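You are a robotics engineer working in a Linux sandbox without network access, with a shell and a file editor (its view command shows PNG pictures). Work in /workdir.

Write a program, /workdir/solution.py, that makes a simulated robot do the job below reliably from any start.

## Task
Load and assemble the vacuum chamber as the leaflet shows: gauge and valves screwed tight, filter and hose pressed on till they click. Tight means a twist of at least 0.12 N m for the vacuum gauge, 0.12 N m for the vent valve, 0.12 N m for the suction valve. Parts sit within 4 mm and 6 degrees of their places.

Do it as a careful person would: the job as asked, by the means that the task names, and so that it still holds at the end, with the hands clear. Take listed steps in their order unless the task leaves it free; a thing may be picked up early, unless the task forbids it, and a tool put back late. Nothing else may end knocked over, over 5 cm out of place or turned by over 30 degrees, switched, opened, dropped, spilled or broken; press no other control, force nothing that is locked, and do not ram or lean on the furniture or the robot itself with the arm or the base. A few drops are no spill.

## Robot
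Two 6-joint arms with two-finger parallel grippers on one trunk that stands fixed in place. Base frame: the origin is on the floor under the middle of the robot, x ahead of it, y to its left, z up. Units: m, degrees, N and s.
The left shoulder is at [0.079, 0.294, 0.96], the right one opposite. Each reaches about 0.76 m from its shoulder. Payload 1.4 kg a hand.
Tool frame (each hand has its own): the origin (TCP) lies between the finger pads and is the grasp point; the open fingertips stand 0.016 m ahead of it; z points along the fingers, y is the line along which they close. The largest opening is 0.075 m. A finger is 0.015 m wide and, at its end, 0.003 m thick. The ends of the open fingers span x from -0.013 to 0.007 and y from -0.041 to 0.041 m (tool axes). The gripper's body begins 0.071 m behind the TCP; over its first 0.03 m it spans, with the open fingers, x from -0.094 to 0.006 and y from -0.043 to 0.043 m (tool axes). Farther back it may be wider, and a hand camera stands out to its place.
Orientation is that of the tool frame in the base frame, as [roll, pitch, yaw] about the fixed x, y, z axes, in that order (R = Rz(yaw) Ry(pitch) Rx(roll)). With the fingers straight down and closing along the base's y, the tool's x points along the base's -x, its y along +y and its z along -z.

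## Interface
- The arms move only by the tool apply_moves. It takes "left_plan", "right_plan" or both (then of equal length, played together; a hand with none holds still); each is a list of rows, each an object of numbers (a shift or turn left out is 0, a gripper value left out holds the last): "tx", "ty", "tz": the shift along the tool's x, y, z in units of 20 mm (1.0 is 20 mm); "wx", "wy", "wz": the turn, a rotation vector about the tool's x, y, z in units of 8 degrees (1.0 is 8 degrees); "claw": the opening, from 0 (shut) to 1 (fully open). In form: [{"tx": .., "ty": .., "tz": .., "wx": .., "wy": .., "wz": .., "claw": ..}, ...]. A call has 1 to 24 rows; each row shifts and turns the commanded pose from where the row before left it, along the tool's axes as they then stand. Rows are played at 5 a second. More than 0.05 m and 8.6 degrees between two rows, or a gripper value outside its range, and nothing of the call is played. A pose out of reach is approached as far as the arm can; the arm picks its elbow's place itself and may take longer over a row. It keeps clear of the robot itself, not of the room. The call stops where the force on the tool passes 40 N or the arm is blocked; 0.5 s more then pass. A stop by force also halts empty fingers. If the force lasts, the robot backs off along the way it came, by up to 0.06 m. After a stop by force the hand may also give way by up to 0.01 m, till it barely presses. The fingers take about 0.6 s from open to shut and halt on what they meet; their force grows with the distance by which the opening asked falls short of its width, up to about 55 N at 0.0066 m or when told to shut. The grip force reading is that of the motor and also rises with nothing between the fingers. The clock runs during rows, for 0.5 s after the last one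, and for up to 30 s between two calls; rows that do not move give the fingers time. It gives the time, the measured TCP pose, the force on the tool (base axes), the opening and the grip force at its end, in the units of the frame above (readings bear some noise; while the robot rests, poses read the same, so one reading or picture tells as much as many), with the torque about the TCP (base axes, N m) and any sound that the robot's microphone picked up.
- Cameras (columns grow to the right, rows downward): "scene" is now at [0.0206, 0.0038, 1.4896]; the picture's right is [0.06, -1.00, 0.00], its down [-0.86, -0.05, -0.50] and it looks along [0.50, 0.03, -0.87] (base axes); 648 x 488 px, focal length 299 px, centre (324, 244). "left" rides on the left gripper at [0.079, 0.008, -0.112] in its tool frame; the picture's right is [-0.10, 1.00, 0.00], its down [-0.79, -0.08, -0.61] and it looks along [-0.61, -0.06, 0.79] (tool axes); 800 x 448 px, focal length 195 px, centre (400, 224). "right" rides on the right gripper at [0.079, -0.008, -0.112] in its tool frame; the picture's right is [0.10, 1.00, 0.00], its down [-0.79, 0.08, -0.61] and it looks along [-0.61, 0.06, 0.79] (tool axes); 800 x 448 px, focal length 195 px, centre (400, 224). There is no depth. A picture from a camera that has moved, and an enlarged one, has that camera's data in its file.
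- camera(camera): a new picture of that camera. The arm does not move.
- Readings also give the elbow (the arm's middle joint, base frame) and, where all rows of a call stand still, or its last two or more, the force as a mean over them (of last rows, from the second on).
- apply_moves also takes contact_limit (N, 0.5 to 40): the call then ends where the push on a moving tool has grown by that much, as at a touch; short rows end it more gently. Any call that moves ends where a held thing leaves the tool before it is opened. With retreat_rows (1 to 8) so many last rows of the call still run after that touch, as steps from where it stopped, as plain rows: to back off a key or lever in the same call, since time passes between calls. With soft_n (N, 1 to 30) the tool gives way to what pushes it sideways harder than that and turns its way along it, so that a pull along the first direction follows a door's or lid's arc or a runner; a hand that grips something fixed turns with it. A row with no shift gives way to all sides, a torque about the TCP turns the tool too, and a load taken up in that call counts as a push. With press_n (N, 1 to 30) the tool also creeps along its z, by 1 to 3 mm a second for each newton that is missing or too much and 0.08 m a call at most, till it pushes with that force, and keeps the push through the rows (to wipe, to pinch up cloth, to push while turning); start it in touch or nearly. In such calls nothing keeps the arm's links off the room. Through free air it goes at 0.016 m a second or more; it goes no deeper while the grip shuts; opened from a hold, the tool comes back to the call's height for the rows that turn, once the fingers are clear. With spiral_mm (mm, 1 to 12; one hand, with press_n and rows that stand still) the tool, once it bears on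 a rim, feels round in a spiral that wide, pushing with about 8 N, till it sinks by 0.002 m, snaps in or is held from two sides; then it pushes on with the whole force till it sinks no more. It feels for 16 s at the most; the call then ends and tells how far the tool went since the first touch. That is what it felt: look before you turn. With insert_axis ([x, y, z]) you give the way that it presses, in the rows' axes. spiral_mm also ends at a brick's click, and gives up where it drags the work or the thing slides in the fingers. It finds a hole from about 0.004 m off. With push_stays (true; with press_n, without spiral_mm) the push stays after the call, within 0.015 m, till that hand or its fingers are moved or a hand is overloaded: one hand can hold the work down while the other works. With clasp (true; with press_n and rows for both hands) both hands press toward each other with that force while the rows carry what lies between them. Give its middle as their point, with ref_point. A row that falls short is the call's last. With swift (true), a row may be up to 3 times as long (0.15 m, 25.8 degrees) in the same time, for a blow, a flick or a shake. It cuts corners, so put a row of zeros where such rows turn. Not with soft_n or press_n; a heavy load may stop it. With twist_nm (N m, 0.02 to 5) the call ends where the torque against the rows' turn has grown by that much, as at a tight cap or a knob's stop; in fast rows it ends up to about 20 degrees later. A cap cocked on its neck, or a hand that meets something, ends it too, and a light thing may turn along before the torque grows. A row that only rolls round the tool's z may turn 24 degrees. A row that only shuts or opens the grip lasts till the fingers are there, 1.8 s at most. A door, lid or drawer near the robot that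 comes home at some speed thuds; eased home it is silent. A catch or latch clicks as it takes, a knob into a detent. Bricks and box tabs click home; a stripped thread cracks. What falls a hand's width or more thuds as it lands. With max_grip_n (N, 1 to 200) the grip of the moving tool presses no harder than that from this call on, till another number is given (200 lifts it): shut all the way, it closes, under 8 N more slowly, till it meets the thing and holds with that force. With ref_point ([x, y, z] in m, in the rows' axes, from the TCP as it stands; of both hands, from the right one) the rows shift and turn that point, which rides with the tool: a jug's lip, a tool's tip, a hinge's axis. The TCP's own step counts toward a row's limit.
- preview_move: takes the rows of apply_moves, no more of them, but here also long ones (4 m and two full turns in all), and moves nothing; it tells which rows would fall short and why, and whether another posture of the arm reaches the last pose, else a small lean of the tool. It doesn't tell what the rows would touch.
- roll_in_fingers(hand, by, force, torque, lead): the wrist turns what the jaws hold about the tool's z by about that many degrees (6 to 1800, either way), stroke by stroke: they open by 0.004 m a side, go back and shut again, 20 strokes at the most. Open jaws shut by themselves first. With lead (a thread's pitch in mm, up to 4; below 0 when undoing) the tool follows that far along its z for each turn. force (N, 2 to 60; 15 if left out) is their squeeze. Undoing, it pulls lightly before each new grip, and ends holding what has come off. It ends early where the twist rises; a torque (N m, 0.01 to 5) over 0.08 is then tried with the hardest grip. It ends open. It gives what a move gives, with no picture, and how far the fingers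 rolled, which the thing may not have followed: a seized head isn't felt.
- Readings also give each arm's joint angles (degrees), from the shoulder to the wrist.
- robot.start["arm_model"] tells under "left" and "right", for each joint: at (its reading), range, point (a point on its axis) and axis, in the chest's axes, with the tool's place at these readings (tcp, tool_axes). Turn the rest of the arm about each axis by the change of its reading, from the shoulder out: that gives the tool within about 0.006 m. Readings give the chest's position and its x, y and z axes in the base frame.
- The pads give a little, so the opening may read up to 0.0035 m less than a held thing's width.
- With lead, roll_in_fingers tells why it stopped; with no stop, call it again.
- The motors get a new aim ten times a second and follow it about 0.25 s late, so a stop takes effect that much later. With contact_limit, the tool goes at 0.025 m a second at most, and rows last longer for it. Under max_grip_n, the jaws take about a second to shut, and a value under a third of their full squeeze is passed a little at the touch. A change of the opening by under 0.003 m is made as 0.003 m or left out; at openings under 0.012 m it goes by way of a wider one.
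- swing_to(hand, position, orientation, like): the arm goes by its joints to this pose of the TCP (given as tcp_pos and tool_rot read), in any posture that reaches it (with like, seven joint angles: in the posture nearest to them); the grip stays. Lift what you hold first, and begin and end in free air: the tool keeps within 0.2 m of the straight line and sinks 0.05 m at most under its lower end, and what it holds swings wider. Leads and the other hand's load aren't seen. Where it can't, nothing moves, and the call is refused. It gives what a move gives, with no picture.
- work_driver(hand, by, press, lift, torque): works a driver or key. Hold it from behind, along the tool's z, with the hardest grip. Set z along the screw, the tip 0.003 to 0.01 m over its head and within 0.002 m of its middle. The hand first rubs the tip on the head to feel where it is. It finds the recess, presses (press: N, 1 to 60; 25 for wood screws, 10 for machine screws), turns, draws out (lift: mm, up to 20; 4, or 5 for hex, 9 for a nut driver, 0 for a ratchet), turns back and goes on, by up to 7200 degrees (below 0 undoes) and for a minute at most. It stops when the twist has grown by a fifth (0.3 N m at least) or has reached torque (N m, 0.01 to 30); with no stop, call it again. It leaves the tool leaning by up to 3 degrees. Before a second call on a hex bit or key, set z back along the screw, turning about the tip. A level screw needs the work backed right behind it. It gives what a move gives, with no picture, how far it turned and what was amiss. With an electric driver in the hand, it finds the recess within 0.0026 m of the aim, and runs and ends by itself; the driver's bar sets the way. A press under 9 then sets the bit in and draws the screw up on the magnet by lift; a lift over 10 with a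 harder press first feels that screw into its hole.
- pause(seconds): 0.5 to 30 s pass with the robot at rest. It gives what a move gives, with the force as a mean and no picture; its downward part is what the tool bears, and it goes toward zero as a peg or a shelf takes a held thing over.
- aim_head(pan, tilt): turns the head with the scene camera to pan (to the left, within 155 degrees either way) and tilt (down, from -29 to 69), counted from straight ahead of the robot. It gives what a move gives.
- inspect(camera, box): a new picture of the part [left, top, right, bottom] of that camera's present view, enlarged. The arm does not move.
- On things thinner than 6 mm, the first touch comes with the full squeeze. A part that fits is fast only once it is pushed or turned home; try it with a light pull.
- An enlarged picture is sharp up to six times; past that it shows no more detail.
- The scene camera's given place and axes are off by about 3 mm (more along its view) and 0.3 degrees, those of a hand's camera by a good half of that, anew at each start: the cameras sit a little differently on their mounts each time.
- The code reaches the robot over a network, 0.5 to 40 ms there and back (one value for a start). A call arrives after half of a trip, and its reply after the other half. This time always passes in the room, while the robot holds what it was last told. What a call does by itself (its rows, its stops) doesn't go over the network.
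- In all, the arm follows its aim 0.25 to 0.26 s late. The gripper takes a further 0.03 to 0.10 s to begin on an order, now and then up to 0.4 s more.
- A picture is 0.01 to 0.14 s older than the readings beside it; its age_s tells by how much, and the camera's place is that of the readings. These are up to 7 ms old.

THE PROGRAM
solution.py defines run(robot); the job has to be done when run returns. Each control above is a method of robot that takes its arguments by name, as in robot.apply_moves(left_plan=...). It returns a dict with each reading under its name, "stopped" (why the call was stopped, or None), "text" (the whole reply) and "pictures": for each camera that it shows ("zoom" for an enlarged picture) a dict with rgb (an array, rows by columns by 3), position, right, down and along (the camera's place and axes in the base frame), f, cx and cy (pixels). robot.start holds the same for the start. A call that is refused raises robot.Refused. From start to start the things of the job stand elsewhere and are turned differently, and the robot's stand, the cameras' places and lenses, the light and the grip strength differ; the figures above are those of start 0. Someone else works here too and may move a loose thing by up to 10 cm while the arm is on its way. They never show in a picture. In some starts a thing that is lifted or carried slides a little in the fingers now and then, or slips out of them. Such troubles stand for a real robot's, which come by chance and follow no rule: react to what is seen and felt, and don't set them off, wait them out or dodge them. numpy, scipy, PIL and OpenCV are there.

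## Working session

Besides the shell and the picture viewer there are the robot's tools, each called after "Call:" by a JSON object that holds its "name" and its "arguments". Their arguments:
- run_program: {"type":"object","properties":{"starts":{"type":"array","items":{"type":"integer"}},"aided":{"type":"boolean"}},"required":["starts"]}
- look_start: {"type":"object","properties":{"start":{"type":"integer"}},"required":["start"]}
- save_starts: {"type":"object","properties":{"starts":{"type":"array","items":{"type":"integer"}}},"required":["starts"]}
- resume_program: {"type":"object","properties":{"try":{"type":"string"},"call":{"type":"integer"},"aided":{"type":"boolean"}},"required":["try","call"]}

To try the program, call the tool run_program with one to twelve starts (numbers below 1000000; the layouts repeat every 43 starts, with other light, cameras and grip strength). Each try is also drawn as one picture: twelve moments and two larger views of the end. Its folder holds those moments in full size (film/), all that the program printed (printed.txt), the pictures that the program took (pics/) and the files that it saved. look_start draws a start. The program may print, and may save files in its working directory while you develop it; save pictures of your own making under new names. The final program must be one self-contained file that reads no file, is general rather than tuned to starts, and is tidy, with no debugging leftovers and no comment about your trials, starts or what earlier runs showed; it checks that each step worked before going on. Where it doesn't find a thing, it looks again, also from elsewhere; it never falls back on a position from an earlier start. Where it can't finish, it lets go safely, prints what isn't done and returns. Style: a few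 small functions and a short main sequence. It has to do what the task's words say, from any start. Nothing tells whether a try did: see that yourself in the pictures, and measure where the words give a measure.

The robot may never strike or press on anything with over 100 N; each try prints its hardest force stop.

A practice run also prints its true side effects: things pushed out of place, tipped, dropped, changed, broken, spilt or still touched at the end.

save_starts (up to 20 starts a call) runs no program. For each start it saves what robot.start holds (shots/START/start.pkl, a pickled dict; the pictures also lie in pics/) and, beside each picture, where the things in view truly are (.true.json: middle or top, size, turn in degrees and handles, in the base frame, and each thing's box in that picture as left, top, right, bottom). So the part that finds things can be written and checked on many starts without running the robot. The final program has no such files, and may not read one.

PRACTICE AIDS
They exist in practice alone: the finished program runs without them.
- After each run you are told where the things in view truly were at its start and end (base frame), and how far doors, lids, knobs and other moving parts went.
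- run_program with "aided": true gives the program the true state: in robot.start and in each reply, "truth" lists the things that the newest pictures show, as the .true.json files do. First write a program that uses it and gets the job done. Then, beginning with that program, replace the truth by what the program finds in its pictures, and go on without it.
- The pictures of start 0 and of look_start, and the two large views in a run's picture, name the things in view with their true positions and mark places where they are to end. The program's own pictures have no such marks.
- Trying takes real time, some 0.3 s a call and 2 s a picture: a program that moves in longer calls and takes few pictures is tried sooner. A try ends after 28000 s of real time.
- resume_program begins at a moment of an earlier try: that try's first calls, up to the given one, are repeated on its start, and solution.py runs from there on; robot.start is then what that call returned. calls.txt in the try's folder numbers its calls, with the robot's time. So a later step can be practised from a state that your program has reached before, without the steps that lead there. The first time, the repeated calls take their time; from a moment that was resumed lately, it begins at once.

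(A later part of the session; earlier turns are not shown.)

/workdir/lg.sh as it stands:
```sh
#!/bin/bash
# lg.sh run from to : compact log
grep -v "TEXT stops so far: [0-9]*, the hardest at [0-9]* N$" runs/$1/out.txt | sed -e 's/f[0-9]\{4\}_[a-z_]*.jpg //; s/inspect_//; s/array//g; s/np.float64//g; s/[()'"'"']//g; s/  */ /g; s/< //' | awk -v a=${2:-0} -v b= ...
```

```bash
cd /workdir && cat lq.sh && for s in 1 6 17 21 25 30 31 3 26; do echo "== $s"; grep -E "DONE|FWD|MISHAP|CAP" runs/038_start$s/out.txt | cut -c1-170 | sed 's/cpu.*//' | tr '\n' ';' | cut -c1-2200; echo; done
```

```text
#!/bin/bash
W=${W:-170} ./lg.sh $@ | sed -e 's/, 0\.0\b//g; s/TEXT.*: the force.*/STOP/; s/ tilt 0\/0,//' | grep -v "TypeError\|search $\|> pick\|> approach\|> clear_hands\|> stand_on"
== 1
[54 118s] DONE carrier ;[102 247s] DONE first cup ;[106 272s] MISHAP the second cup is not where it was do_stage/attempt/attempt/load_cup/seat/bring/fetch/approach/inspect_part;[147 370s] DONE second cup ;[157 376s] FWD gauge ;[157 376s] FWD suction valve ;[157 376s] FWD vent valve ;[157 376s] FWD filter ;[157 376s] FWD coupler ;[157 376s] FWD gauge ;[157 376s] FWD suction valve ;[157 376s] FWD vent valve ;[157 376s] FWD filter ;[180 439s] DONE gasket ;[180 439s] FWD coupler ;[213 508s] DONE lid ;[411 829s] DONE gauge ;[423 873s] MISHAP the fingers missed the suction valve do_stage/attempt/attempt/screw_on/start_thread/bring/fetch/pick;[611 1198s] DONE vent valve ;[780 1481s] DONE suction valve ;[823 1555s] DONE filter ;[956 1785s] MISHAP a pose is out of the left arm's reach do_stage/attempt/attempt/press_on/push_home/line/line/aims_along;[994 1871s] MISHAP the coupler is not where it was do_stage/attempt/attempt/press_on/bring/fetch/approach/inspect_part;[1008 1901s]  CAP;

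== 6
[52 112s] DONE carrier ;[80 189s] DONE first cup ;[113 266s] DONE second cup ;[123 271s] FWD gauge ;[123 271s] FWD suction valve ;[123 271s] FWD vent valve ;[123 271s] FWD filter ;[123 271s] FWD coupler ;[141 344s] FWD gauge ;[141 344s] FWD suction valve ;[141 344s] FWD vent valve ;[141 344s] FWD filter ;[197 468s] DONE gasket ;[197 468s] FWD coupler ;[228 530s] DONE lid ;[434 850s] DONE gauge ;[587 1112s] DONE suction valve ;[747 1375s] DONE vent valve ;[810 1502s] DONE filter ;[823 1544s] MISHAP no hand can take the coupler toward its place do_stage/attempt/attempt/press_on/bring/fetch/approach;[952 1748s] MISHAP the coupler is not where it was do_stage/attempt/attempt/press_on/take_hold/approach/inspect_part;[1043 1869s] MISHAP no hand can take the coupler toward its place do_stage/attempt/attempt/press_on/bring/fetch/approach;[1057 1906s]  CAP;

== 17
[58 127s] DONE carrier ;[84 188s] DONE first cup ;[117 267s] DONE second cup ;[127 272s] FWD gauge ;[157 363s] FWD suction valve ;[157 363s] FWD vent valve ;[157 363s] FWD filter ;[157 363s] FWD coupler ;[157 363s] FWD gauge ;[157 363s] MISHAP no hand can get at the suction valve do_stage/attempt/attempt/shift_aside;[166 363s] FWD vent valve ;[166 363s] FWD filter ;[166 363s] MISHAP no hand can get at the suction valve do_stage/attempt/attempt/shift_aside;[175 363s] MISHAP no hand can get at the suction valve do_stage/attempt/attempt/shift_aside;[184 363s] MISHAP no hand can get at the suction valve do_stage/attempt/attempt/shift_aside;[228 566s] DONE gasket ;[228 566s] FWD coupler ;[258 624s] DONE lid ;[419 875s] DONE gauge ;[432 912s] MISHAP no hand can take the suction valve toward its place do_stage/attempt/attempt/screw_on/start_thread/bring/fetch/approach;[587 1155s] DONE vent valve ;[746 1419s] DONE suction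 valve ;[795 1500s] DONE filter ;[824 1580s] MISHAP the fingers missed the coupler do_stage/attempt/attempt/shift_aside/move_roughly;[927 1732s] MISHAP the coupler is not where it was do_stage/attempt/attempt/press_on/take_hold/approach/inspect_part;

== 21
[59 133s] DONE carrier ;[105 253s] DONE first cup ;[132 323s] DONE second cup ;[141 329s] FWD gauge ;[141 329s] FWD suction valve ;[141 329s] FWD vent valve ;[141 329s] FWD filter ;[141 329s] FWD coupler ;[141 329s] FWD gauge ;[141 329s] FWD suction valve ;[141 329s] FWD vent valve ;[141 329s] FWD filter ;[173 412s] DONE gasket ;[173 412s] FWD coupler ;[210 491s] DONE lid ;[381 756s] DONE gauge ;[512 969s] DONE suction valve ;[691 1279s] DONE vent valve ;[734 1353s] DONE filter ;[797 1504s] MISHAP the coupler is not where it was do_stage/attempt/attempt/press_on/bring/fetch/approach/inspect_part;[913 1690s] MISHAP the coupler is not where it was do_stage/attempt/attempt/press_on/take_hold/approach/inspect_part;[925 1719s] MISHAP the coupler is not where it was do_stage/attempt/attempt/press_on/bring/fetch/approach/inspect_part;[951 1775s] MISHAP the left arm finds no free way do_stage/attempt/attempt/shift_aside/move_roughly/travel;[974 1830s] MISHAP the fingers missed the coupler do_stage/attempt/attempt/shift_aside/move_roughly;[995 1882s] MISHAP the fingers missed the coupler do_stage/attempt/attempt/shift_aside/move_roughly;[1008 1916s]   CAP;

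== 25
[60 130s] DONE carrier ;[83 188s] DONE first cup ;[105 235s] DONE second cup ;[115 240s] FWD gauge ;[115 240s] FWD suction valve ;[115 240s] FWD vent valve ;[136 298s] FWD filter ;[136 298s] FWD coupler ;[136 298s] FWD gauge ;[136 298s] FWD suction valve ;[136 298s] FWD vent valve ;[136 298s] MISHAP no hand can get at the filter do_stage/attempt/attempt/shift_aside;[145 298s] MISHAP no hand can get at the filter do_stage/attempt/attempt/shift_aside;[154 298s] MISHAP no hand can get at the filter do_stage/attempt/attempt/shift_aside;[163 298s] MISHAP no hand can get at the filter do_stage/attempt/attempt/shift_aside;[220 518s] DONE gasket ;[220 518s] FWD coupler ;[253 587s] DONE lid ;[408 825s] DONE gauge ;[548 1052s] DONE suction valve ;[662 1234s] DONE vent valve ;[727 1370s] DONE filter ;[815 1499s] MISHAP the coupler is not where it was do_stage/attempt/attempt/press_on/take_hold/approach/inspect_part;[847 1573s] MISHAP the coupler is not where it was do_stage/attempt/attempt/press_on/bring/fetch/approach/inspect_part;[879 1637s] MISHAP the coupler is not where it was do_stage/attempt/attempt/press_on/bring/fetch/approach/inspect_part;

== 30
[41 93s] MISHAP the carrier has slipped out of the fingers do_stage/attempt/attempt/load_carrier/seat/bring/travel/play/recover;[84 182s] DONE carrier ;[109 247s] DONE first cup ;[136 318s] DONE second cup ;[146 323s] FWD gauge ;[146 323s] FWD suction valve ;[146 323s] FWD vent valve ;[146 323s] FWD filter ;[146 323s] FWD coupler ;[146 323s] FWD gauge ;[146 323s] FWD suction valve ;[165 397s] FWD vent valve ;[165 397s] FWD filter ;[190 436s] DONE gasket ;[190 436s] FWD coupler ;[216 488s] DONE lid ;[261 569s] MISHAP the gauge is not seen on its stud do_stage/attempt/attempt/screw_on/start_thread;[436 853s] DONE suction valve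 ;[583 1081s] DONE vent valve ;[585 1088s] MISHAP the gauge is not where it was do_stage/attempt/attempt/screw_on/start_thread/bring/fetch/approach/inspect_part;[725 1319s] DONE gauge ;[777 1424s] DONE filter ;[875 1601s] DONE coupler ;

== 31
[80 202s] DONE carrier ;[104 266s] DONE first cup ;[127 323s] DONE second cup ;[137 327s] FWD gauge ;[137 327s] FWD suction valve ;[137 327s] FWD vent valve ;[205 424s] FWD filter ;[205 424s] FWD coupler ;[205 424s] FWD gauge ;[205 424s] FWD suction valve ;[205 424s] FWD vent valve ;[226 499s] FWD filter ;[249 537s] DONE gasket ;[249 537s] FWD coupler ;[273 577s] DONE lid ;[409 790s] DONE gauge ;[422 829s] MISHAP no hand can take the suction valve toward its place do_stage/attempt/attempt/screw_on/start_thread/bring/fetch/approach;[587 1111s] DONE vent valve ;[718 1304s] DONE suction valve ;[753 1363s] DONE filter ;[765 1396s] MISHAP no hand can take the coupler toward its place do_stage/attempt/attempt/press_on/bring/fetch/approach;[885 1590s] MISHAP the coupler is not where it was do_stage/attempt/attempt/press_on/take_hold/approach/inspect_part;[925 1681s] DONE lid ;[982 1783s] DONE coupler ;

== 3
[53 118s] DONE carrier ;[82 194s] DONE first cup ;[109 267s] DONE second cup ;[119 273s] FWD gauge ;[119 273s] FWD suction valve ;[139 326s] FWD vent valve ;[139 326s] FWD filter ;[139 326s] FWD coupler ;[139 326s] FWD gauge ;[139 326s] FWD suction valve ;[157 405s] FWD vent valve ;[157 405s] FWD filter ;[185 455s] DONE gasket ;[185 455s] FWD coupler ;[215 512s] DONE lid ;[345 714s] DONE gauge ;[394 869s] MISHAP the suction valve is not where it was do_stage/attempt/attempt/screw_on/start_thread/bring/fetch/approach/inspect_part;[548 1101s] DONE vent valve ;[705 1365s] DONE suction valve ;[765 1482s] DONE filter ;[859 1635s] MISHAP a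 pose is out of the left arm's reach do_stage/attempt/attempt/press_on/push_home/line/line/aims_along;[996 1853s] DONE coupler ;

== 26
[58 131s] DONE carrier ;[84 183s] DONE first cup ;[105 235s] DONE second cup ;[115 241s] FWD gauge ;[115 241s] FWD suction valve ;[115 241s] FWD vent valve ;[115 241s] FWD filter ;[115 241s] FWD coupler ;[115 241s] FWD gauge ;[115 241s] FWD suction valve ;[115 241s] FWD vent valve ;[115 241s] FWD filter ;[149 338s] DONE gasket ;[149 338s] FWD coupler ;[177 393s] DONE lid ;[392 750s] DONE gauge ;[523 945s] DONE suction valve ;[647 1131s] DONE vent valve ;[647 1131s] MISHAP no hand can get at the filter do_stage/attempt/attempt/shift_aside;[721 1300s] DONE coupler ;[724 1314s] MISHAP the filter is not where it was do_stage/attempt/attempt/press_on/bring/fetch/approach/inspect_part;[737 1322s] MISHAP no hand can get at the filter do_stage/attempt/attempt/shift_aside;[766 1408s] MISHAP the filter is not where it was do_stage/attempt/attempt/press_on/bring/fetch/approach/inspect_part;[776 1414s] MISHAP no hand can get at the filter do_stage/attempt/attempt/shift_aside;[785 1414s] MISHAP no hand can get at the filter do_stage/attempt/attempt/shift_aside;[794 1414s] MISHAP no hand can get at the filter do_stage/attempt/attempt/shift_aside;[803 1414s] MISHAP no hand can get at the filter do_stage/attempt/attempt/shift_aside;
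```

```bash
cd /workdir && W=200 ./lq.sh 038_start1 823 1009; echo; W=200 ./lq.sh 038_start25 727 880
```

```text
[823 1555s] > true_up lid
[823 1555s] DONE filter cpu 291
[823 1555s] STATE 823 coupler
[826 1566s] part left coupler [0.73], [ 8.4 -4.3 3.1] tilt 89/90
[829 1576s] part left coupler [0.75], [ 8.5 -3.6 3.2] tilt 89/90
[829 1576s] home_in True
[829 1576s] approach coupler left [373. 396. 763.] pitch -15 yaw -69 cost 2.3 open 57 hold [ 2.1 -8.8 16.4] -> left [331. 74. 762.] pitch 2 yaw 50
[833 1581s] load left [0.73], [ 7.8 -3.8 3.9] tilt 90/90, w 32.4
[833 1581s] > lay_down left
[836 1589s] load left [0.7], [9. 1.9 5.1] tilt 90/90, w 32.4
[846 1613s] part left coupler [0.79], [12.2 1.4 1.5] tilt 90/90
[848 1617s] part left coupler [0.77], [13.9 2.7 1.2] tilt 90/90
[852 1629s] part left coupler [0.75], [13.5 2.1 0.6] tilt 90/90
[852 1629s] home_in True
[852 1629s] approach coupler left [339. 75. 758.] pitch 40 yaw -75 cost 3.3 open 46 hold [-0. -6.9 9.8] -> left [470. 76. 904.] pitch -50 yaw -143
[856 1635s] load left [0.66], [13.3 1.9 1.6] tilt 90/90, w 20.8
[857 1640s] > line_up left lid
[858 1640s] load left [0.73], [12.5 -6.1 6.4] tilt 1/2, w 20.8
[859 1640s] chamber left lid [0.64], [ 7.6 -0.8 36. ] yaw -93.1/-93.0, rel [-59.7 -34. 101.1]
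[860 1640s] place left lid foot [-10.7 -5.7 101. ] true [-11.8 -5.3 100.1]
[864 1651s] load left [0.75], [12.7 -4.9 5.9] tilt 0/1, w 20.8
[865 1651s] chamber left lid [0.61], [ 7.9 -0.1 36.5] yaw -93.2/-93.0, rel [-47.8 -28.4 88.2]
[866 1651s] place left lid foot [ 1.2 -0. 88.7] true [ 1. 0.3 88.2]
[869 1659s] load left [0.76], [12.5 -5.3 5.6] tilt 0/1, w 20.8
[870 1659s] chamber left lid [0.66], [ 7.2 0.2 37.6] yaw -93.2/-93.0, rel [-49. -28.1 86.8]
[871 1659s] place left lid foot [-0.3 -0.1 87.4] true [-1. 0.2 88.2]
[875 1665s] load left [0.74], [12.3 -5.6 5.4] tilt 1/1, w 20.8
[876 1665s] chamber left lid [0.66], [ 7.4 0.4 37.8] yaw -93.1/-93.0, rel [-48.6 -27.3 66.5]
[877 1665s] place left lid foot [-0.2 0.4 66.6] true [-0.1 0.3 68.2]
[877 1665s] > push_home left lid
[878 1667s] press 3 off [0.7 0.8 1.6] deg 0.6 F [-3.8, 2.3, 5.9] w 20.8 None
[879 1668s] press 7 off [-0.7 -1.6 -0.1] deg 0.6 F [0.5, -1.5, 10.9] w 20.8 None
[880 1669s] press 11 off [-0.5 -0.1 -2. ] deg 0.2 F [0.2, -1.3, 15.4] w 20.8 None
[881 1669s] press 15 off [-0.6 -0.2 -3.8] deg 0.6 F [-2.7, 1.5, 20.7] w 20.8 None
[882 1670s] press 19 off [-2.5 0.9 -9. ] deg 1.3 F [-1.8, -0.4, 26.1] w 20.8 None
[883 1672s] press 23 off [ -2.7 0.9 -12.5] deg 1.9 F [-2.1, 0.6, 31.0] w 20.8 None
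[884 1673s] TEXT stops so far: 1 | stopped in row 3 left hand: the arm was blocked hand on something outside; the commanded pose is now the measured one
[885 1673s] TEXT stops so far: 1
[885 1673s] press 27 off [0.9 0.6 4.4] deg 3.4 F [0.8, -2.4, -0.4] w 20.8 stopped in row 3 left hand: the arm was blocked hand on something outside; the commanded pose is now the measured one
[886 1674s] TEXT stops so far: 1
[887 1675s] TEXT stops so far: 1
[887 1675s] > line_up left lid
[888 1675s] load left [0.75], [11.3 -7.3 7.4] tilt 3/3, w 20.8
[889 1675s] chamber left lid [0.63], [ 8.2 -1.3 38.4] yaw -93.6/-94.0, rel [-42.3 -22.6 104.9]
[890 1675s] place left lid foot [ 6.5 5.4 104.8] true [ 7.8 6.4 105.1]
[891 1680s] TEXT stops so far: 1
[892 1683s] TEXT stops so far: 1
[893 1683s] load left [0.76], [12.5 -5.8 5.4] tilt 0/1, w 20.8
[894 1683s] chamber left lid [0.64], [ 8. 0.5 38.3] yaw -93.7/-94.0, rel [-46.9 -28.1 89.9]
[895 1683s] place left lid foot [ 1.4 -0.8 90.4] true [ 1.2 -0.1 92.2]
[896 1687s] TEXT stops so far: 1
[897 1687s] load left [0.76], [12.9 -5. 5.5] tilt 0/1, w 20.8
[898 1687s] chamber left lid [0.65], [ 8.9 0.8 37.7] yaw -93.7/-94.0, rel [-48.4 -27.8 89.6]
[899 1687s] place left lid foot [-0.1 -0.1 89.7] true [ 0.2 0.8 91.2]
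[900 1691s] TEXT stops so far: 1
[901 1693s] TEXT stops so far: 1
[902 1694s] TEXT stops so far: 1
[903 1694s] load left [0.76], [10.2 -5.8 6. ] tilt 0/1, w 20.8
[904 1694s] chamber left lid [0.64], [ 8. 0.7 37.9] yaw -93.6/-94.0, rel [-48.4 -27.4 66.8]
[905 1694s] place left lid foot [ 0.2 0.4 67. ] true [ 0.1 1.9 68.2]
[905 1694s] > push_home left lid
[906 1696s] TEXT stops so far: 1
[906 1696s] press 3 off [-0.2 -0.4 2.3] deg 1.0 F [-1.0, 1.0, 5.4] w 20.8 None
[907 1697s] TEXT stops so far: 1
[907 1697s] press 7 off [ 0.1 -0.3 -0.1] deg 0.5 F [-1.6, 3.5, 8.8] w 20.8 None
[908 1697s] TEXT stops so far: 1
[908 1697s] press 11 off [-0.2 -0.5 -2.5] deg 0.6 F [-6.0, 3.6, 18.8] w 20.8 None
[909 1698s] TEXT stops so far: 1
[909 1698s] press 15 off [-1.3 -0.2 -4.5] deg 0.5 F [-3.7, -0.5, 21.2] w 20.8 None
[910 1699s] TEXT stops so far: 1
[910 1699s] press 19 off [-2.8 0.6 -9.6] deg 0.6 F [-3.0, 1.2, 25.5] w 20.8 None
[911 1701s] TEXT stops so far: 2 | stopped in row 4 left hand: the arm was blocked hand on something outside; the commanded pose is now the measured one
[912 1701s] TEXT stops so far: 2
[912 1701s] press 23 off [0.3 0.2 3.9] deg 3.2 F [0.2, -0.2, 0.7] w 20.8 stopped in row 4 left hand: the arm was blocked hand on something outside; the commanded pose is now the measured one
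[913 1702s] TEXT stops so far: 2
[914 1703s] TEXT stops so far: 2
[914 1703s] > line_up left lid
[915 1703s] load left [0.76], [10.9 -5.3 6.4] tilt 3/2, w 20.8
[916 1703s] chamber left lid [0.63], [ 8.6 1.6 38.3] yaw -93.5/-94.0, rel [-47.2 -26.3 91.8]
[917 1703s] place left lid foot [ 1.4 1.5 91.8] true [ 1. 2. 93.2]
[918 1708s] TEXT stops so far: 2
[919 1708s] load left [0.77], [10.4 -6.6 5.6] tilt 0/1, w 20.8
[920 1708s] chamber left lid [0.62], [ 7.6 0.8 37.9] yaw -93.7/-94.0, rel [-49.6 -27. 88.5]
[921 1708s] place left lid foot [-1.5 0.4 88.5] true [-1.9 1.7 90.2]
[922 1712s] TEXT stops so far: 2
[923 1715s] TEXT stops so far: 2
[924 1715s] load left [0.77], [10.2 -6.8 5.4] tilt 0/1, w 20.8
[925 1715s] chamber left lid [0.62], [ 7.4 0.3 37.6] yaw -93.7/-94.0, rel [-48.7 -28.1 89.7]
[926 1715s] place left lid foot [-0.5 -0.6 89.9] true [-0.8 0.7 91.2]
[927 1719s] TEXT stops so far: 2
[928 1720s] TEXT stops so far: 2
[929 1721s] TEXT stops so far: 2
[930 1721s] load left [0.76], [10.7 -6.2 5.6] tilt 0/1, w 20.8
[931 1721s] chamber left lid [0.64], [ 8.3 1.1 37.9] yaw -93.6/-94.0, rel [-48.7 -27.8 67.4]
[932 1721s] place left lid foot [-0.1 -0.3 67.9] true [-0.9 0.9 69.2]
[933 1723s] TEXT stops so far: 2
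[934 1724s] TEXT stops so far: 2
[935 1725s] TEXT stops so far: 2
[935 1725s] > take_hold coupler
[936 1732s] TEXT stops so far: 2
[937 1738s] TEXT stops so far: 2
[938 1738s] TEXT stops so far: 2
[939 1738s] part left coupler [0.51], [16.5 1.6 4. ] tilt 66/20
[940 1744s] TEXT stops so far: 2
[941 1750s] TEXT stops so far: 2
[942 1752s] TEXT stops so far: 2
[943 1752s] part right coupler [0.39], [19.6 9.8 4. ] tilt 97/20
[944 1759s] TEXT stops so far: 2
[945 1762s] TEXT stops so far: 2
[946 1766s] TEXT stops so far: 2
[947 1766s] part left coupler [0.47], [19.7 2.7 4.4] tilt 93/20
[948 1771s] TEXT stops so far: 2
[949 1775s] TEXT stops so far: 2
[950 1775s] part left coupler [0.45], [19.4 3.8 5.1] tilt 94/20
[951 1779s] TEXT stops so far: 2
[952 1779s] part left coupler [0.43], [19.4 4.6 5. ] tilt 94/20
[952 1779s] home_in True
[952 1779s] approach ? ValueErrormatmul: Input operand 0 does not have enough dim
[953 1783s] TEXT stops so far: 2
[954 1784s] TEXT stops so far: 2
[955 1785s] TEXT stops so far: 2
[956 1785s] load left [0.49], [20.4 7.2 5.2] tilt 94/20, w 15.9
[956 1785s] > push_home left lid
[956 1785s] TROUBLE in push_home a pose is out of the left arms reach
[956 1785s] MISHAP a pose is out of the left arms reach do_stage/attempt/attempt/press_on/push_home/line/line/aims_along
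[956 1785s] > put_back left
[957 1789s] TEXT stops so far: 2
[958 1795s] TEXT stops so far: 2
[959 1797s] STOP
[960 1798s] TEXT stops so far: 2
[961 1799s] TEXT stops so far: 2
[962 1800s] TEXT stops so far: 2
[963 1802s] TEXT stops so far: 2
[964 1805s] TEXT stops so far: 2
[973 1805s] survey pump ? leaf 3 pot 11 hold 9 coup 9
[973 1805s] STATE 973 coupler
[974 1825s] TEXT stops so far: 2
[975 1825s] part left coupler [0.77], [ 7.2 -8.9 0.5] tilt 88/90
[976 1831s] TEXT stops so far: 2
[977 1835s] TEXT stops so far: 2
[978 1835s] part left coupler [0.73], [ 7.4 -8. -0.2] tilt 88/90
[978 1835s] home_in True
[978 1835s] approach coupler left [429. 193. 760.] pitch -15 yaw 92 cost 2.4 open 57 hold [-2.7 -8.6 16.4] -> left [331. 74. 762.] pitch -2 yaw -130
[979 1837s] TEXT stops so far: 2
[980 1838s] TEXT stops so far: 2
[981 1840s] TEXT stops so far: 2
[982 1840s] load left [0.77], [ 7.7 -7.8 0.1] tilt 86/88, w 32.4
[982 1840s] > lay_down left
[983 1847s] TEXT stops so far: 2
[984 1853s] TEXT stops so far: 2
[985 1854s] TEXT stops so far: 2
[986 1854s] load left [0.72], [11.9 3.7 -0.5] tilt 90/91, w 32.7
[987 1858s] TEXT stops so far: 2
[988 1861s] TEXT stops so far: 2
[989 1863s] TEXT stops so far: 2
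[990 1864s] TEXT stops so far: 2
[991 1865s] TEXT stops so far: 2
[992 1866s] TEXT stops so far: 2
[993 1871s] TEXT stops so far: 2
[994 1871s] TROUBLE in part the coupler is not where it was
[994 1871s] part left coupler [0.03], [ -5. -23. 0.1] tilt 90/90
[994 1871s] TROUBLE in approach the coupler is not where it was
[994 1871s] MISHAP the coupler is not where it was do_stage/attempt/attempt/press_on/bring/fetch/approach/part
[995 1873s] TEXT stops so far: 2
[996 1875s] TEXT stops so far: 2
[997 1877s] TEXT stops so far: 2
[998 1881s] TEXT stops so far: 2
[1007 1881s] survey pump ? leaf 3 pot 11 hold 9 coup 2
[1007 1881s] STATE 1007 coupler
[1008 1901s] TEXT stops so far: 2
[1008 1901s] CAP
[1008 1901s] cpu 365
[1009 1901s] END chamber pot [0. 0. 0.] -91.0 0
[1009 1901s] END cup carrier [ 1. -1. -2.] -92.0 0
[1009 1901s] END silicone cup [ -1. -42. -3.] 156.0 0
[1009 1901s] END silicone cup [ 3. 41. -3.] 149.0 0
[1009 1901s] END rim gasket [ 1. 1. 39.] -48.0 0
[1009 1901s] END chamber lid [ 0. 2. 60.] -94.0 0
[1009 1901s] END vacuum gauge [56. -2. 85.] 136.0 0
[1009 1901s] END vent valve [-31. -43. 88.] 172.0 0
[1009 1901s] END suction valve [-23. 53. 88.] 126.0 0
[1009 1901s] END air filter [-31. -44. 120.] -86.0 0
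[1009 1901s] END hose coupler [-155. 79. -31.] -44.0 90
[1009 1901s] END fittings holder [ 86. -248. -30.] -94.0 0

[727 1370s] > true_up lid
[727 1370s] DONE filter cpu 411
[727 1370s] STATE 727 coupler
[731 1383s] part left coupler [0.73], [-3.8 11.1 0.4] tilt 89/90
[734 1391s] part left coupler [0.74], [-2.6 9.9 0.1] tilt 90/90
[734 1391s] home_in True
[734 1391s] approach coupler left [373. 597. 759.] pitch 30 yaw 37 cost 2.3 open 46 hold [-0.3 -7.8 11. ] -> left [457. 136. 904.] pitch -60 yaw -142
[738 1396s] load left [0.83], [-2.8 10.7 1.3] tilt 90/90, w 20.6
[740 1404s] > line_up left lid
[741 1404s] load left [0.84], [ 5.4 -2.1 3. ] tilt 1/2, w 20.6
[742 1404s] chamber left lid [0.59], [-0.1 0.7 35. ] yaw -90.5/-90.0, rel [-41.1 -35.8 106.7]
[743 1404s] place left lid foot [ 7.6 -8.1 106.7] true [ 8.8 -7.4 108.1]
[747 1415s] load left [0.84], [ 4.7 -3.3 2.8] tilt 0/1, w 20.6
[748 1415s] chamber left lid [0.61], [-0.3 -1. 34.9] yaw -90.7/-90.0, rel [-49.8 -27.5 90.7]
[749 1415s] place left lid foot [-0.8 0.4 90.5] true [ 0.8 0.4 91.2]
[753 1422s] load left [0.83], [ 5.2 -4. 3. ] tilt 0/2, w 20.6
[754 1422s] chamber left lid [0.61], [-0.5 0.2 35.8] yaw -90.8/-90.0, rel [-49. -28.1 67.1]
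[755 1422s] place left lid foot [-1. -0.5 67.3] true [ 0.9 -0.7 69.2]
[755 1422s] > push_home left lid
[756 1424s] press 3 off [-1.2 -0.7 2.2] deg 0.6 F [-0.1, -0.8, 5.5] w 20.6 None
[757 1424s] press 7 off [-0.9 -0.5 0.5] deg 0.1 F [-1.0, 2.0, 10.5] w 20.6 None
[758 1425s] press 11 off [-2. -1.3 -1.1] deg 0.8 F [-0.3, -0.8, 17.2] w 20.6 None
[759 1426s] press 15 off [-1.9 -0.9 -2.6] deg 0.8 F [-0.7, 3.3, 23.8] w 20.6 None
[760 1427s] press 19 off [-2.7 0.7 -4.2] deg 1.1 F [-0.8, 1.7, 25.0] w 20.6 None
[761 1428s] TEXT stops so far: 1 | stopped in row 2 left hand: the arm was blocked hand on something outside; the commanded pose is now the measured one
[762 1429s] TEXT stops so far: 1
[762 1429s] press 23 off [-1.9 3.8 11.6] deg 5.1 F [0.7, -2.6] w 20.6 stopped in row 2 left hand: the arm was blocked hand on something outside; the commanded pose is now the measured one
[763 1429s] TEXT stops so far: 1
[764 1431s] TEXT stops so far: 1
[764 1431s] > line_up left lid
[765 1431s] load left [0.8], [ 5.4 -3.2 3.5] tilt 6/6, w 20.6
[766 1431s] chamber left lid [0.57], [ 0.5 0.9 36.2] yaw -90.2/-90.0, rel [-59.8 -16.2 100.4]
[767 1431s] place left lid foot [-11. 11.5 101.1] true [ -8.5 10.8 102.1]
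[768 1435s] TEXT stops so far: 1
[769 1438s] TEXT stops so far: 1
[770 1438s] load left [0.75], [ 4.1 -4.9 2.8] tilt 0/1, w 20.6
[771 1438s] chamber left lid [0.6], [-0.9 -0.3 35.1] yaw -90.2/-90.0, rel [-50.9 -26.1 89.5]
[772 1438s] place left lid foot [-2.3 1. 89.7] true [-1.4 1.8 91.2]
[773 1443s] TEXT stops so far: 1
[774 1446s] TEXT stops so far: 1
[775 1450s] TEXT stops so far: 1
[776 1450s] load left [0.72], [ 4.6 -5.5 3.1] tilt 0/2, w 20.6
[777 1450s] chamber left lid [0.61], [-0.5 -0.9 34.8] yaw -90.3/-90.0, rel [-48.8 -28.2 88.1]
[778 1450s] place left lid foot [-0.1 -0.6 88.2] true [ 0.6 -0.2 89.2]
[779 1453s] TEXT stops so far: 1
[780 1455s] TEXT stops so far: 1
[781 1456s] TEXT stops so far: 1
[782 1456s] load left [0.83], [ 3.5 -5.8 2.9] tilt 0/2, w 20.6
[783 1456s] chamber left lid [0.62], [-0.9 -0.7 35.2] yaw -90.1/-90.0, rel [-49.1 -27. 67.5]
[784 1456s] place left lid foot [-0.7 0.5 67.4] true [ 0.6 0.9 69.2]
[784 1456s] > push_home left lid
[785 1458s] TEXT stops so far: 1
[785 1458s] press 3 off [-0.2 -0.3 2.2] deg 0.6 F [-1.0, -2.1, 4.9] w 20.6 None
[786 1458s] TEXT stops so far: 1
[786 1458s] press 7 off [0.6 0.9 0.7] deg 0.4 F [-3.7, 1.7, 11.6] w 20.6 None
[787 1459s] TEXT stops so far: 1
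[787 1459s] press 11 off [-0.2 0.6 -0.5] deg 0.3 F [0.6, -0.8, 17.5] w 20.6 None
[788 1460s] TEXT stops so far: 1
[788 1460s] press 15 off [-1.1 -0.4 -2.5] deg 0.5 F [-3.3, 1.5, 23.9] w 20.6 None
[789 1461s] TEXT stops so far: 1
[789 1461s] press 19 off [-1.8 2. -6.2] deg 1.2 F [-2.0, 1.3, 26.0] w 20.6 None
[790 1462s] TEXT stops so far: 2 | stopped in row 3 left hand: the arm was blocked hand on something outside; the commanded pose is now the measured one
[791 1463s] TEXT stops so far: 2
[791 1463s] press 23 off [-0.4 2.3 6. ] deg 3.4 F [0.3, 0.6, -0.5] w 20.6 stopped in row 3 left hand: the arm was blocked hand on something outside; the commanded pose is now the measured one
[792 1464s] TEXT stops so far: 2
[793 1465s] TEXT stops so far: 2
[793 1465s] > line_up left lid
[794 1465s] load left [0.77], [ 4. -4.9 3.2] tilt 3/3, w 20.6
[795 1465s] chamber left lid [0.62], [-0.3 -0. 34.3] yaw -90.1/-90.0, rel [-47.8 -26.5 95.8]
[796 1465s] place left lid foot [ 0.8 1.2 95.7] true [ 2.5 0.9 97.2]
[797 1469s] TEXT stops so far: 2
[798 1473s] TEXT stops so far: 2
[799 1476s] TEXT stops so far: 2
[800 1480s] TEXT stops so far: 2
[801 1483s] TEXT stops so far: 2
[802 1483s] load left [0.79], [ 3.6 -5.4 2.6] tilt 0/2, w 20.6
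[803 1483s] chamber left lid [0.6], [-0.1 0.1 34.4] yaw -90.4/-90.0, rel [-48.5 -27.9 90. ]
[804 1483s] place left lid foot [-0.5 -0. 90.3] true [ 0.7 0.7 91.2]
[805 1487s] TEXT stops so far: 2
[806 1488s] TEXT stops so far: 2
[807 1489s] TEXT stops so far: 2
[808 1489s] load left [0.84], [ 3.3 -4.8 2.7] tilt 1/1, w 20.6
[809 1489s] chamber left lid [0.57], [-1. 0.8 36.3] yaw -90.1/-90.0, rel [-48.4 -26.8 66.1]
[810 1489s] place left lid foot [-0.7 0.3 65.9] true [ 0.6 0.9 69.2]
[811 1491s] TEXT stops so far: 2
[812 1492s] TEXT stops so far: 2
[813 1493s] TEXT stops so far: 2
[813 1493s] > take_hold coupler
[814 1499s] TEXT heard: thud | stops so far: 2
[815 1499s] TROUBLE in part the coupler is not where it was
[815 1499s] part left coupler [0.07], [ 38.3 -88.8 158.7] tilt 1/90
[815 1499s] TROUBLE in approach the coupler is not where it was
[815 1499s] TROUBLE in take_hold the coupler is not where it was
[815 1499s] MISHAP the coupler is not where it was do_stage/attempt/attempt/press_on/take_hold/approach/part
[816 1505s] TEXT stops so far: 2
[825 1505s] survey pump ? leaf 13 pot 4 hold 2 coup 15
[825 1505s] STATE 825 coupler
[826 1529s] TEXT stops so far: 2
[827 1529s] part left coupler [0.76], [-5.8 -7. 1.3] tilt 89/90
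[828 1533s] TEXT stops so far: 2
[829 1533s] part left coupler [0.7], [-4.1 -7. -0.7] tilt 90/90
[830 1539s] TEXT stops so far: 2
[831 1543s] TEXT stops so far: 2
[832 1543s] part left coupler [0.78], [-3.7 -5.9 -1.6] tilt 89/90
[832 1543s] home_in True
[832 1543s] approach coupler left [430. 225. 759.] pitch 0 yaw 62 cost 2.2 open 57 hold [-0.4 -9. 16.4] -> left [372. 288. 762.] pitch -2 yaw -90
[833 1545s] TEXT stops so far: 2
[834 1546s] TEXT stops so far: 2
[835 1548s] TEXT stops so far: 2
[836 1548s] load left [0.76], [-4.1 -6.5 -0.6] tilt 89/88, w 32.6
[836 1548s] > lay_down left
[837 1555s] TEXT stops so far: 2
[838 1556s] TEXT stops so far: 2
[839 1556s] load left [0.7], [ 1.1 10.2 -1. ] tilt 90/89, w 32.5
[840 1559s] TEXT stops so far: 2
[841 1563s] TEXT stops so far: 2
[842 1565s] TEXT stops so far: 2
[843 1565s] TEXT stops so far: 2
[844 1567s] TEXT stops so far: 2
[845 1568s] TEXT stops so far: 2
[846 1573s] TEXT stops so far: 2
[847 1573s] TROUBLE in part the coupler is not where it was
[847 1573s] part left coupler [0.03], [ 9. -24. 2.1] tilt 90/90
[847 1573s] TROUBLE in approach the coupler is not where it was
[847 1573s] MISHAP the coupler is not where it was do_stage/attempt/attempt/press_on/bring/fetch/approach/part
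[848 1575s] TEXT stops so far: 2
[849 1576s] TEXT stops so far: 2
[850 1578s] TEXT stops so far: 2
[851 1581s] TEXT stops so far: 2
[860 1581s] survey pump ? leaf 13 pot 4 hold 2 coup 10
[860 1581s] STATE 860 coupler
[861 1600s] TEXT stops so far: 2
[862 1600s] part left coupler [0.79], [-7.4 -1.9 -0.1] tilt 91/90
[863 1606s] TEXT stops so far: 2
[864 1606s] part left coupler [0.8], [-6.8 -1.3 -1.1] tilt 90/90
[864 1606s] home_in True
[864 1606s] approach coupler left [363. 323. 757.] pitch 0 yaw 31 cost 2.1 open 57 hold [-0.1 -7. 16.4] -> left [372. 252. 760.] pitch -1 yaw -90
[865 1608s] TEXT stops so far: 2
[866 1611s] TEXT stops so far: 2
[867 1612s] TEXT stops so far: 2
[868 1612s] load left [0.8], [-6.8 -0.8 -0.4] tilt 90/90, w 32.4
[868 1612s] > lay_down left
[869 1619s] TEXT stops so far: 2
[870 1620s] TEXT stops so far: 2
[871 1620s] load left [0.72], [ 1.9 7.6 -0.1] tilt 89/90, w 32.5
[872 1624s] TEXT stops so far: 2
[873 1627s] TEXT stops so far: 2
[874 1629s] TEXT stops so far: 2
[875 1630s] TEXT stops so far: 2
[876 1631s] TEXT stops so far: 2
[877 1632s] TEXT stops so far: 2
[878 1637s] TEXT stops so far: 2
[879 1637s] TROUBLE in part the coupler is not where it was
[879 1637s] part left coupler [0.02], [ -6. -31. 2.1] tilt 90/90
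[879 1637s] TROUBLE in approach the coupler is not where it was
[879 1637s] MISHAP the coupler is not where it was do_stage/attempt/attempt/press_on/bring/fetch/approach/part
[879 1637s] cpu 475
[880 1637s] END chamber pot [0. 0. 0.] -89.0 0
[880 1637s] END cup carrier [ 0. 2. -2.] 91.0 0
[880 1637s] END silicone cup [ 0. -41. -3.] -37.0 0
[880 1637s] END silicone cup [-1. 43. -3.] 33.0 0
[880 1637s] END rim gasket [-1. 1. 39.] 13.0 0
[880 1637s] END chamber lid [-2. 1. 60.] -90.0 0
[880 1637s] END vacuum gauge [54. 1. 85.] -169.0 0
[880 1637s] END vent valve [-30. -46. 88.] -169.0 0
[880 1637s] END suction valve [-29. 51. 88.] 141.0 0
[880 1637s] END air filter [-30. -47. 120.] 158.0 0
[880 1637s] END hose coupler [-116. 128. -31.] -161.0 90
[880 1637s] END fittings holder [ 70. -282. -30.] -92.0 0
```

```bash
cd /workdir && cat src/e_parts.py src/f_arm.py; cat q1.py
```

```text
# ---------------------------------------------------------------- the parts (measures in millimetres, z up from the foot)

TABLE = 0.74
PORTS = {'black': (0, 56, 3.6), 'blue': (-48.5, -28, 5.3), 'red': (48.5, -28, 4.3)}
STUDS = {'gauge': 'black', 'suction valve': 'blue', 'coupler': 'blue', 'vent valve': 'red', 'filter': 'red'}
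SIDEWAYS = frame(turn([0, 1, 0], 90))
LEVEL = range(-30, 41, 10)
ANY_PITCH = range(-180, 180, 10)
PROPPED = (25, 45, 135, 155)


class Part(Body):
    """A thing on the bench.

    marks: patches to find it by, each (colour, height, inner radius, outer radius, how far from its middle)
    holds: where to pinch it, each (distance from the axis, height, width)
    rests: the tilts at which it may lie; spins: the turns about its axis that can be told apart
    hover: the heights over its place to which it is brought, and at which it is lined up
    spare: a piece that the fingers must keep off; base: the part that it has been mounted on
    swivel: the turn to the right that helps it down onto its place; refuted: where a close look has not found it
    score: how well it fitted the picture in which it was last seen (0 to 1); sharp: how much of its outline was last seen in the hand
    """

    def __init__(self, name, solids, marks, holds=(), squeeze=45, rests=(0,), spins=(0,), hover=(30, 8), spare=None, swivel=35):
        super().__init__(None, solids)
        self.name, self.marks, self.holds, self.squeeze, self.hover = name, marks, holds, squeeze, np.array(hover) / 1000
        self.rests, self.spins, self.spare, self.base, self.origin = rests, spins, spare, None, None
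        self.score, self.sharp, self.turned, self.clicked, self.refuted = 0, 0, 0, False, []
        self.level, self.colours = rests == (0,), sorted({solid.colour for solid in solids} - {'grey'})
        self.swivel = 0 if self.level else swivel
        self.skin = np.vstack([solid.skin(0.015) for solid in solids])

    @property
    def resting(self):
        """Its pose; if that is about on the bench, then right on it."""
        lowest = self.hull[:, 2].min()
        return shifted(self.T, UP * (TABLE - lowest if lowest < TABLE + 0.005 else 0))

    def pinched(self, pose, width):
        """Whether fingers at this pose in the part's frame would shut on the piece that has to be spared."""
        return self.spare is not None and self.spare.distance(carry(pose, gripper(round(width))[1])).min() < 0.002

    def absorb(self, fitting):
        """Makes a fitting that is fast on this part a piece of it."""
        self.shape(self.solids + [solid.moved(inv(self.T) @ fitting.T) for solid in fitting.solids])
        fitting.T, fitting.base = None, self


def valve(name, colour, nipple):
    solids = [hexagon('brass', 0, 10.6, 20), Round(colour, (10.6, 15.5), 10.3), hexagon('brass', 15.5, 41.9, 21.15, 30, 0.95), Round('grey', (41.9, 51.6), nipple),
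              Round('grey', (51.6, 54), (nipple, nipple - 1.35)), box(colour, (11.6, 14.2), (-4.2, 4.2), (17.5, 37.2))]
    return Part(name, solids, [('brass', 12, 0, 11, 12)], [(0, z, 24) for z in (30, 22, 37, 8)], rests=(91, 0, 65, 115), spins=range(0, 360, 15))


def cup(name):
    solids = [Round('grey', (1.4, 6), 18.8), Round('grey', (6, 57), (18.3, 22), (17, 20.9)), Round('grey', (57, 57.8), 23.25, 20.9),
              Round('white', (57.8, 58), 23.25, 20.9), Round('purple', (40.3, 40.4), 19.7)]
    return Part(name, solids, [('purple', 40, 0, 17, 12)], [(0, 50, 43), (0, 56, 45), (0, 61, 46), (0, 65, 46)], squeeze=10, hover=(95, 18))


def lying_cup(name):
    solids = [Round('white', (1.4, 57), (17.6, 22)), Round('grey', (57, 58), 23)]
    return Part(name, solids, [('white', 20, 0, 17, 22)], [(0, z, 41.5) for z in (36, 28, 44)], squeeze=10, rests=(86,))


def kit():
    pot = [Round('grey', (5.5, 6), 80), Round('grey', (6, 83.8), 80, 76.9), Round('grey', (83.8, 85), (80, 78.5), 76.9)]
    carrier = [Round('green', (1.5, 3.8), 75.1), Round('green', (3.8, 65.8), 7.7), Round('green', (65.8, 68), (7.7, 6))]
    carrier += [Round('green', (3.8, 13), 22, 20.2, at(x, 0)) for x in (-42.1, 42.1)]
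    gasket = [Round('red', (0, 10.5), 86.6, 82), Round('red', (10.5, 14), 86.6, 73.9), Round('red', (14, 15), 86.6, (73.9, 74.7))]
    lid = [Round('grey', (6, 17), (85.8, 85.3)), Round('black', (17, 39.5), 12), Round('black', (39.5, 41), (12, 10.8))]
    for colour, (x, y, stud) in PORTS.items():
        lid += [Round(colour, (17, 20.7), 14.8, place=at(x, y)), Round('brass', (20.7, 27.8), stud, place=at(x, y))]
    gauge = [hexagon('brass', 0, 10.6, 20), hexagon('brass', 10.6, 19.2, 16.3), Round('brass', (19.2, 30.6), 6.8), Round('black', (30.6, 46.6), 24),
             Round('black', (46.6, 48.1), (24, 22.25)), Round('white', (48.1, 48.4), 22.25)]
    air_filter = [Round('black', (0, 12.8), 8.8, bore=3.8), Round('tan', (12.8, 29.5), 8.75), Round('tan', (29.5, 33.9), (8.75, 6.1))]
    barb = at(0, 0, 21.5) @ SIDEWAYS
    coupler = [Round('grey', (0, 13.2), 11, bore=4.8), Round('blue', (13.2, 29.5), 11), Round('blue', (29.5, 32.7), (11, 9)),
               Round('brass', (10, 17), 3.8, place=barb), Round('blue', (17, 26), 3.9, place=barb)]
    holder = [box('wood', (-135, 135), (-30, 30), (0, 15))]
    pump = [Round('blue', (-74, 18), 44, place=at(0, 0, 58) @ SIDEWAYS), box('grey', (18, 70), (-38, 38), (10, 100)),
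            box('black', (-62, 74), (-45, 45), (0, 10)), box('black', (-55, 50), (-7, 7), (122, 137))]
    leaflet = [box('white', (-210, 210), (0, 4), (0, 297)).moved(frame(turn([1, 0, 0], -27)))]
    return [Part('carrier', carrier, [('green', 4, 0, 70, 15)], [(0, 57, 15.4)], squeeze=55, spins=range(0, 180, 6), hover=(105, 87)),
            Part('gasket', gasket, [('red', 12, 73, 88, 12)], [(80, 19.5, 13)], squeeze=25, hover=(50, 16)),
            Part('pump', pump, [('blue', 70, 0, 38, 60)], spins=range(0, 360, 10)),
            Part('leaflet', leaflet, [('white', 80, 0, 80, 200)], spins=range(-130, -49, 4)), cup('first cup'), cup('second cup'),
            Part('lid', lid, [('blue', 20, 6, 15, 70), ('red', 20, 6, 15, 70)], [(0, 29, 25)], squeeze=55, spins=range(0, 360, 6), hover=(45, 12)),
            Part('pot', pot, [('edge', 85, 76, 82, 0)], [(78.5, 85, 3)], spins=(-90,)),
            Part('holder', holder, [('wood', 15, 0, 28, 130)], spins=range(0, 180, 3)),
            Part('gauge', gauge, [('white', 48, 0, 20, 14), ('brass', 15, 0, 9, 26), ('black', 20, 0, 20, 20)], [(0, 38, 48)],
                 rests=(68, 0, 180, 153), spins=range(0, 60, 15)),
            valve('suction valve', 'blue', 4.7), valve('vent valve', 'red', 3.65),
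            Part('filter', air_filter, [('tan', 9, 0, 9, 10), ('black', 9, 0, 7, 16)], [(0, z, 17.6) for z in (20, 15, 25, 7)], rests=(92, 0, 65, 115),
                 hover=(37, 20)),
            Part('coupler', coupler, [('blue', 12, 0, 10, 12)], [(0, z, 22) for z in (22, 10, 6.5, 4)], rests=(90, 0), spins=range(0, 360, 15),
                 hover=(37, 20), spare=Round('blue', (10, 45), 4.5, place=barb), swivel=10)]
# ---------------------------------------------------------------- the arms

FINGER = [[(6, 0, 16), (6, 3, 16), (-8, 0, 16), (-8, 3, 16), (6, 0, -40), (6, 17, -40), (-67, 0, -40), (-67, 17, -40)],
          [(6, 0, -40), (6, 17, -40), (-67, 0, -40), (-67, 17, -40), (-96, 0, -53), (-96, 22, -53),
           (6, 0, -64), (6, 24, -64), (-96, 0, -64), (-96, 24, -64)]]
FINGERTIP = np.array([(6, 0, 16), (-8, 0, 16)]) / 1000
PALM = [box('black', (-94, 6), (-45, 45), (-101, -60)), box('black', (-78, -10), (-34, 34), (-170, -101)),
        box('black', (58, 98), (-26, 26), (-140, -96)), box('black', (-10, 70), (-18, 18), (-155, -125))]
LINK_RADIUS = 0.045
SAG = np.array([0, 0, 2.0, 4.8, 5.3, 0])
FRICTION = np.array([0.2, 0.72, 0.5, 0.35, 0.35, 0.28])
WIGGLE = np.array([1, 1, -1, 1, 1, 1])
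STIFFNESS = np.array([55, 50, 50, 11, 7, 7])
HOME = np.array([0, 30, 80, 70, 90, 0.0])
ERROR_SPREAD = np.r_[0.6, 0.6, 0.6, 4, 4, 4, [0.005] * 3, np.diag(spread(0.25, 0.25, 1.5, 2))]


@lru_cache(None)
def gripper(opening):
    """Solids of the hand at this opening (mm), and points on them."""
    fingers = [Solid('black', (np.array(piece) + [0, opening / 2, 0]) * [1, side, 1] / 1000) for side in (1, -1) for piece in FINGER]
    spacings = [0.006, 0.012, 0.006, 0.012] + [0.018] * len(PALM)
    return fingers + PALM, np.vstack([solid.skin(s) for solid, s in zip(fingers + PALM, spacings)])


def sag(hand, q):
    """Degrees by which the hand's weight bends each joint."""
    return SAG * leverage(hand, q, (-0.03, 0, -0.11))


class Arm:
    """One arm. Its poses are true ones: the readings, corrected by the errors that its camera has shown."""

    def __init__(self, robot, hand):
        self.robot, self.hand, self.load, self.held = robot, hand, None, None
        self.note(robot.start)
        self.aim, self.lag = self.read, np.zeros(6)
        self.wide = Picture.of(robot.start['pictures'][hand])
        self.mount = inv(self.read) @ self.wide.camera.T
        self.set_errors(np.zeros(15))

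    def note(self, reply):
        get = lambda name: reply[f'{self.hand}_{name}']
        self.read = frame(Rotation.from_euler('xyz', get('tool_rot'), degrees=True).as_matrix(), get('tcp_pos'))
        self.q = mirrored(self.hand, np.delete(get('joint angles'), 2))
        self.width, self.reply = get('width'), reply
        if self.load and re.search('heard:.*(snap|click)', reply['text']):
            self.load.clicked = True

    def set_errors(self, errors):
        """Offsets of the six joints, a shift of the whole arm, and a twist of the camera on its mount."""
        self.errors, self.offsets = errors, errors[:6]
        self.shift = errors[6:9] + (chain(self.hand, HOME)[0] - chain(self.hand, HOME + errors[:6])[0])[:3, 3]
        self.eye = self.mount @ frame(rot(errors[9:12]), errors[12:])

    def pose(self, q):
        return shifted(chain(self.hand, q + self.offsets + sag(self.hand, q))[0], self.shift)

    def posture(self, T):
        """The joint readings that put the tool truly at T, or None."""
        q = solve_arm(self.hand, shifted(T, -self.shift))
        return None if q is None else q - self.offsets - sag(self.hand, q)

    def corrected(self, q, read):
        return self.pose(q) @ inv(chain(self.hand, q)[0]) @ read

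    @property
    def tool(self):
        return self.corrected(self.q, self.read)

    def bodies(self):
        """The hand and the links, as they block a camera's view."""
        joints = chain(self.hand, self.q)[1]
        links = [Body(frame(align(UP, b - a), a), [Round('white', (-40, 1000 * length(b - a) + 30), 1000 * LINK_RADIUS)])
                 for a, b in zip(joints[1:4], joints[2:5])]
        return [Body(self.tool, gripper(round(self.width * 1000))[0]), *links]

    def look(self, points=None):
        """A picture of the hand's camera, enlarged on these points if any are given."""
        self.wide.camera.T = self.tool @ self.eye
        if points is None:
            picture = Picture.of(self.robot.camera(camera=self.hand)['pictures'][self.hand])
        else:
            picture = Picture.of(self.robot.inspect(camera=self.hand, box=self.wide.box_around(points))['pictures']['zoom'])
        picture.camera = Body(self.wide.camera.T)
        return picture

    def play(self, aims, opening=None, **options):
        """Takes the aim through these poses (as they are read), and the fingers to an opening in the last rows; tells why it was stopped, if it was."""
        poses = between([self.aim, *aims], 0.045, 8.3)
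        claw = {} if opening is None else {'claw': float(np.clip(opening / 0.075, 0, 1))}
        for k in range(0, len(poses) - 1, 24):
            part = poses[k:k + 25]
            moves = [inv(a) @ b for a, b in zip(part, part[1:])]
            values = [np.r_[m[:3, 3] / 0.02, np.degrees(rotvec(m[:3, :3])) / 8].round(5).tolist() for m in moves]
            rows = [dict(zip(('tx', 'ty', 'tz', 'wx', 'wy', 'wz'), v), **(claw if n >= len(poses) - 6 else {})) for n, v in enumerate(values, k)]
            self.note(self.robot.apply_moves(**{self.hand + '_plan': rows}, **options))
            stopped = self.reply['stopped'] or ('out of reach' if 'out of reach' in self.reply['text'] else None)
            if stopped:
                return self.recover(stopped)
            self.aim = part[-1]

    def recover(self, stopped):
        """Makes the pose at which the arm was stopped its aim."""
        position, orientation, joints = ([float(x) for x in self.reply[f'{self.hand}_{name}']] for name in ('tcp_pos', 'tool_rot', 'joint angles'))
        self.aim = self.read
        with suppress(self.robot.Refused):
            self.note(self.robot.swing_to(hand=self.hand, position=position, orientation=orientation, like=joints))
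        if 'left the tool' in stopped and self.load and not self.load.clicked:
            lost, self.load = self.load, None
            raise Trouble(f'the {lost.name} has slipped out of the fingers')
        return stopped

    def aim_for(self, q, drive=0.0, press=0.0):
        """The aim that brings the joints to q against their friction, driven this way, and bears down with press (N)."""
        give = np.degrees(press * leverage(self.hand, q) / STIFFNESS)
        return chain(self.hand, np.clip(q + self.lag + drive * FRICTION + give, *JOINT_RANGE.T))[0]

    def aims_along(self, poses, press=0.0):
        postures = [self.posture(T) for T in poses]
        if any(q is None for q in postures) or min(map(joint_room, postures)) < min(0, joint_room(postures[0])) - 2:
            raise Trouble(f'a pose is out of the {self.hand} arm\'s reach')
        steps = np.diff(postures, axis=0)
        return [self.aim_for(q, np.tanh(20 * step / (np.abs(step).max() + 1e-6)), press) for q, step in zip(postures[1:], steps)]

    def line(self, goal, step=0.015, press=0.0, **options):
        """Goes straight to the true pose goal."""
        return self.play(self.aims_along(between([self.tool, goal], step, 7), press), **options)

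    def raised(self, T, height):
        """The pose T raised by that height, or by as much of it as the arm can."""
        return next((top for top in (shifted(T, share * height * UP) for share in (1, 0.8, 0.6, 0.4, 0.2)) if joint_room(self.posture(top)) > 1), T)

    def rise(self, height):
        return self.line(self.raised(self.tool, height), 0.01)

    def learn_lag(self, goal, share):
        if (reached := self.posture(self.tool)) is not None:
            self.lag = np.clip(self.lag + share * (self.posture(goal) - reached), -5, 5)

    def nudge_to(self, goal):
        """Makes good a small miss."""
        for _ in range(3):
            if gap(self.tool, goal)[0] > 0.0015:
                self.line(goal, 0.002)
                self.learn_lag(goal, 0.5)

    def creep(self, goal, tolerance=0.001, point=(0, 0, 0)):
        """Comes down onto the goal again and again, learning the joints' lag, till this point of the tool is in its place."""
        top = self.raised(goal, 0.015)
        for k in range(6):
            down = self.aims_along(between([top, goal], 0.003, 7))
            wiggle = [self.aim_for(self.posture(top), size * (-1) ** n * WIGGLE) for n, size in enumerate(np.linspace(3, 0.6, 8))]
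            if self.play([self.aim_for(self.posture(top)), *wiggle, *down]):
                raise Trouble(f'the {self.hand} hand was stopped')
            miss = carry(self.tool, point) - carry(goal, point)
            if length(miss * [1, 1, 0.4]) < tolerance * (1 + 0.15 * k):
                return
            self.learn_lag(goal, 0.6 if k else 1)

    def relax(self):
        self.play([self.aim_for(self.q)])

    def grip(self, opening, squeeze=200):
        self.play([self.aim] * 2, opening, max_grip_n=squeeze)
import sys; sys.path.insert(0,'src')
import dev, numpy as np
L=dev.load('runs/'+sys.argv[1]); a,b=int(sys.argv[2]),int(sys.argv[3]); h=sys.argv[4]; names=sys.argv[5:]
for c in L[a:b]:
    n,k,r=c['call'],c['args'],c['reply']
    k=' '.join('%s'%((len(v),round(v[-1].get('claw',-1),2)),) if x.endswith('plan') else '%s=%s'%(x[:5],v) for x,v in k.items() if x not in('box','position','orientation','like'))
    if n in('inspect','camera'):
        T=[(t['name'][-5:],(np.array(t['centre'])*1000).round().astype(int).tolist(),t['yaw'],t['tilt']) for t in r.get('truth') or [] if any(x in t['name'] for x in names)]
        if T: print(c['n'],*T)
        continue
    print(c['n'],k,np.round(np.array(r[h+'_tcp_pos'])*1000),np.round(r[h+'_tool_rot']),'w',r[h+'_width'],'q',np.delete(r[h+'_joint angles'],2).round(),'F',np.round(r[h+'_wrist_force']),r.get('stopped') or '')
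```

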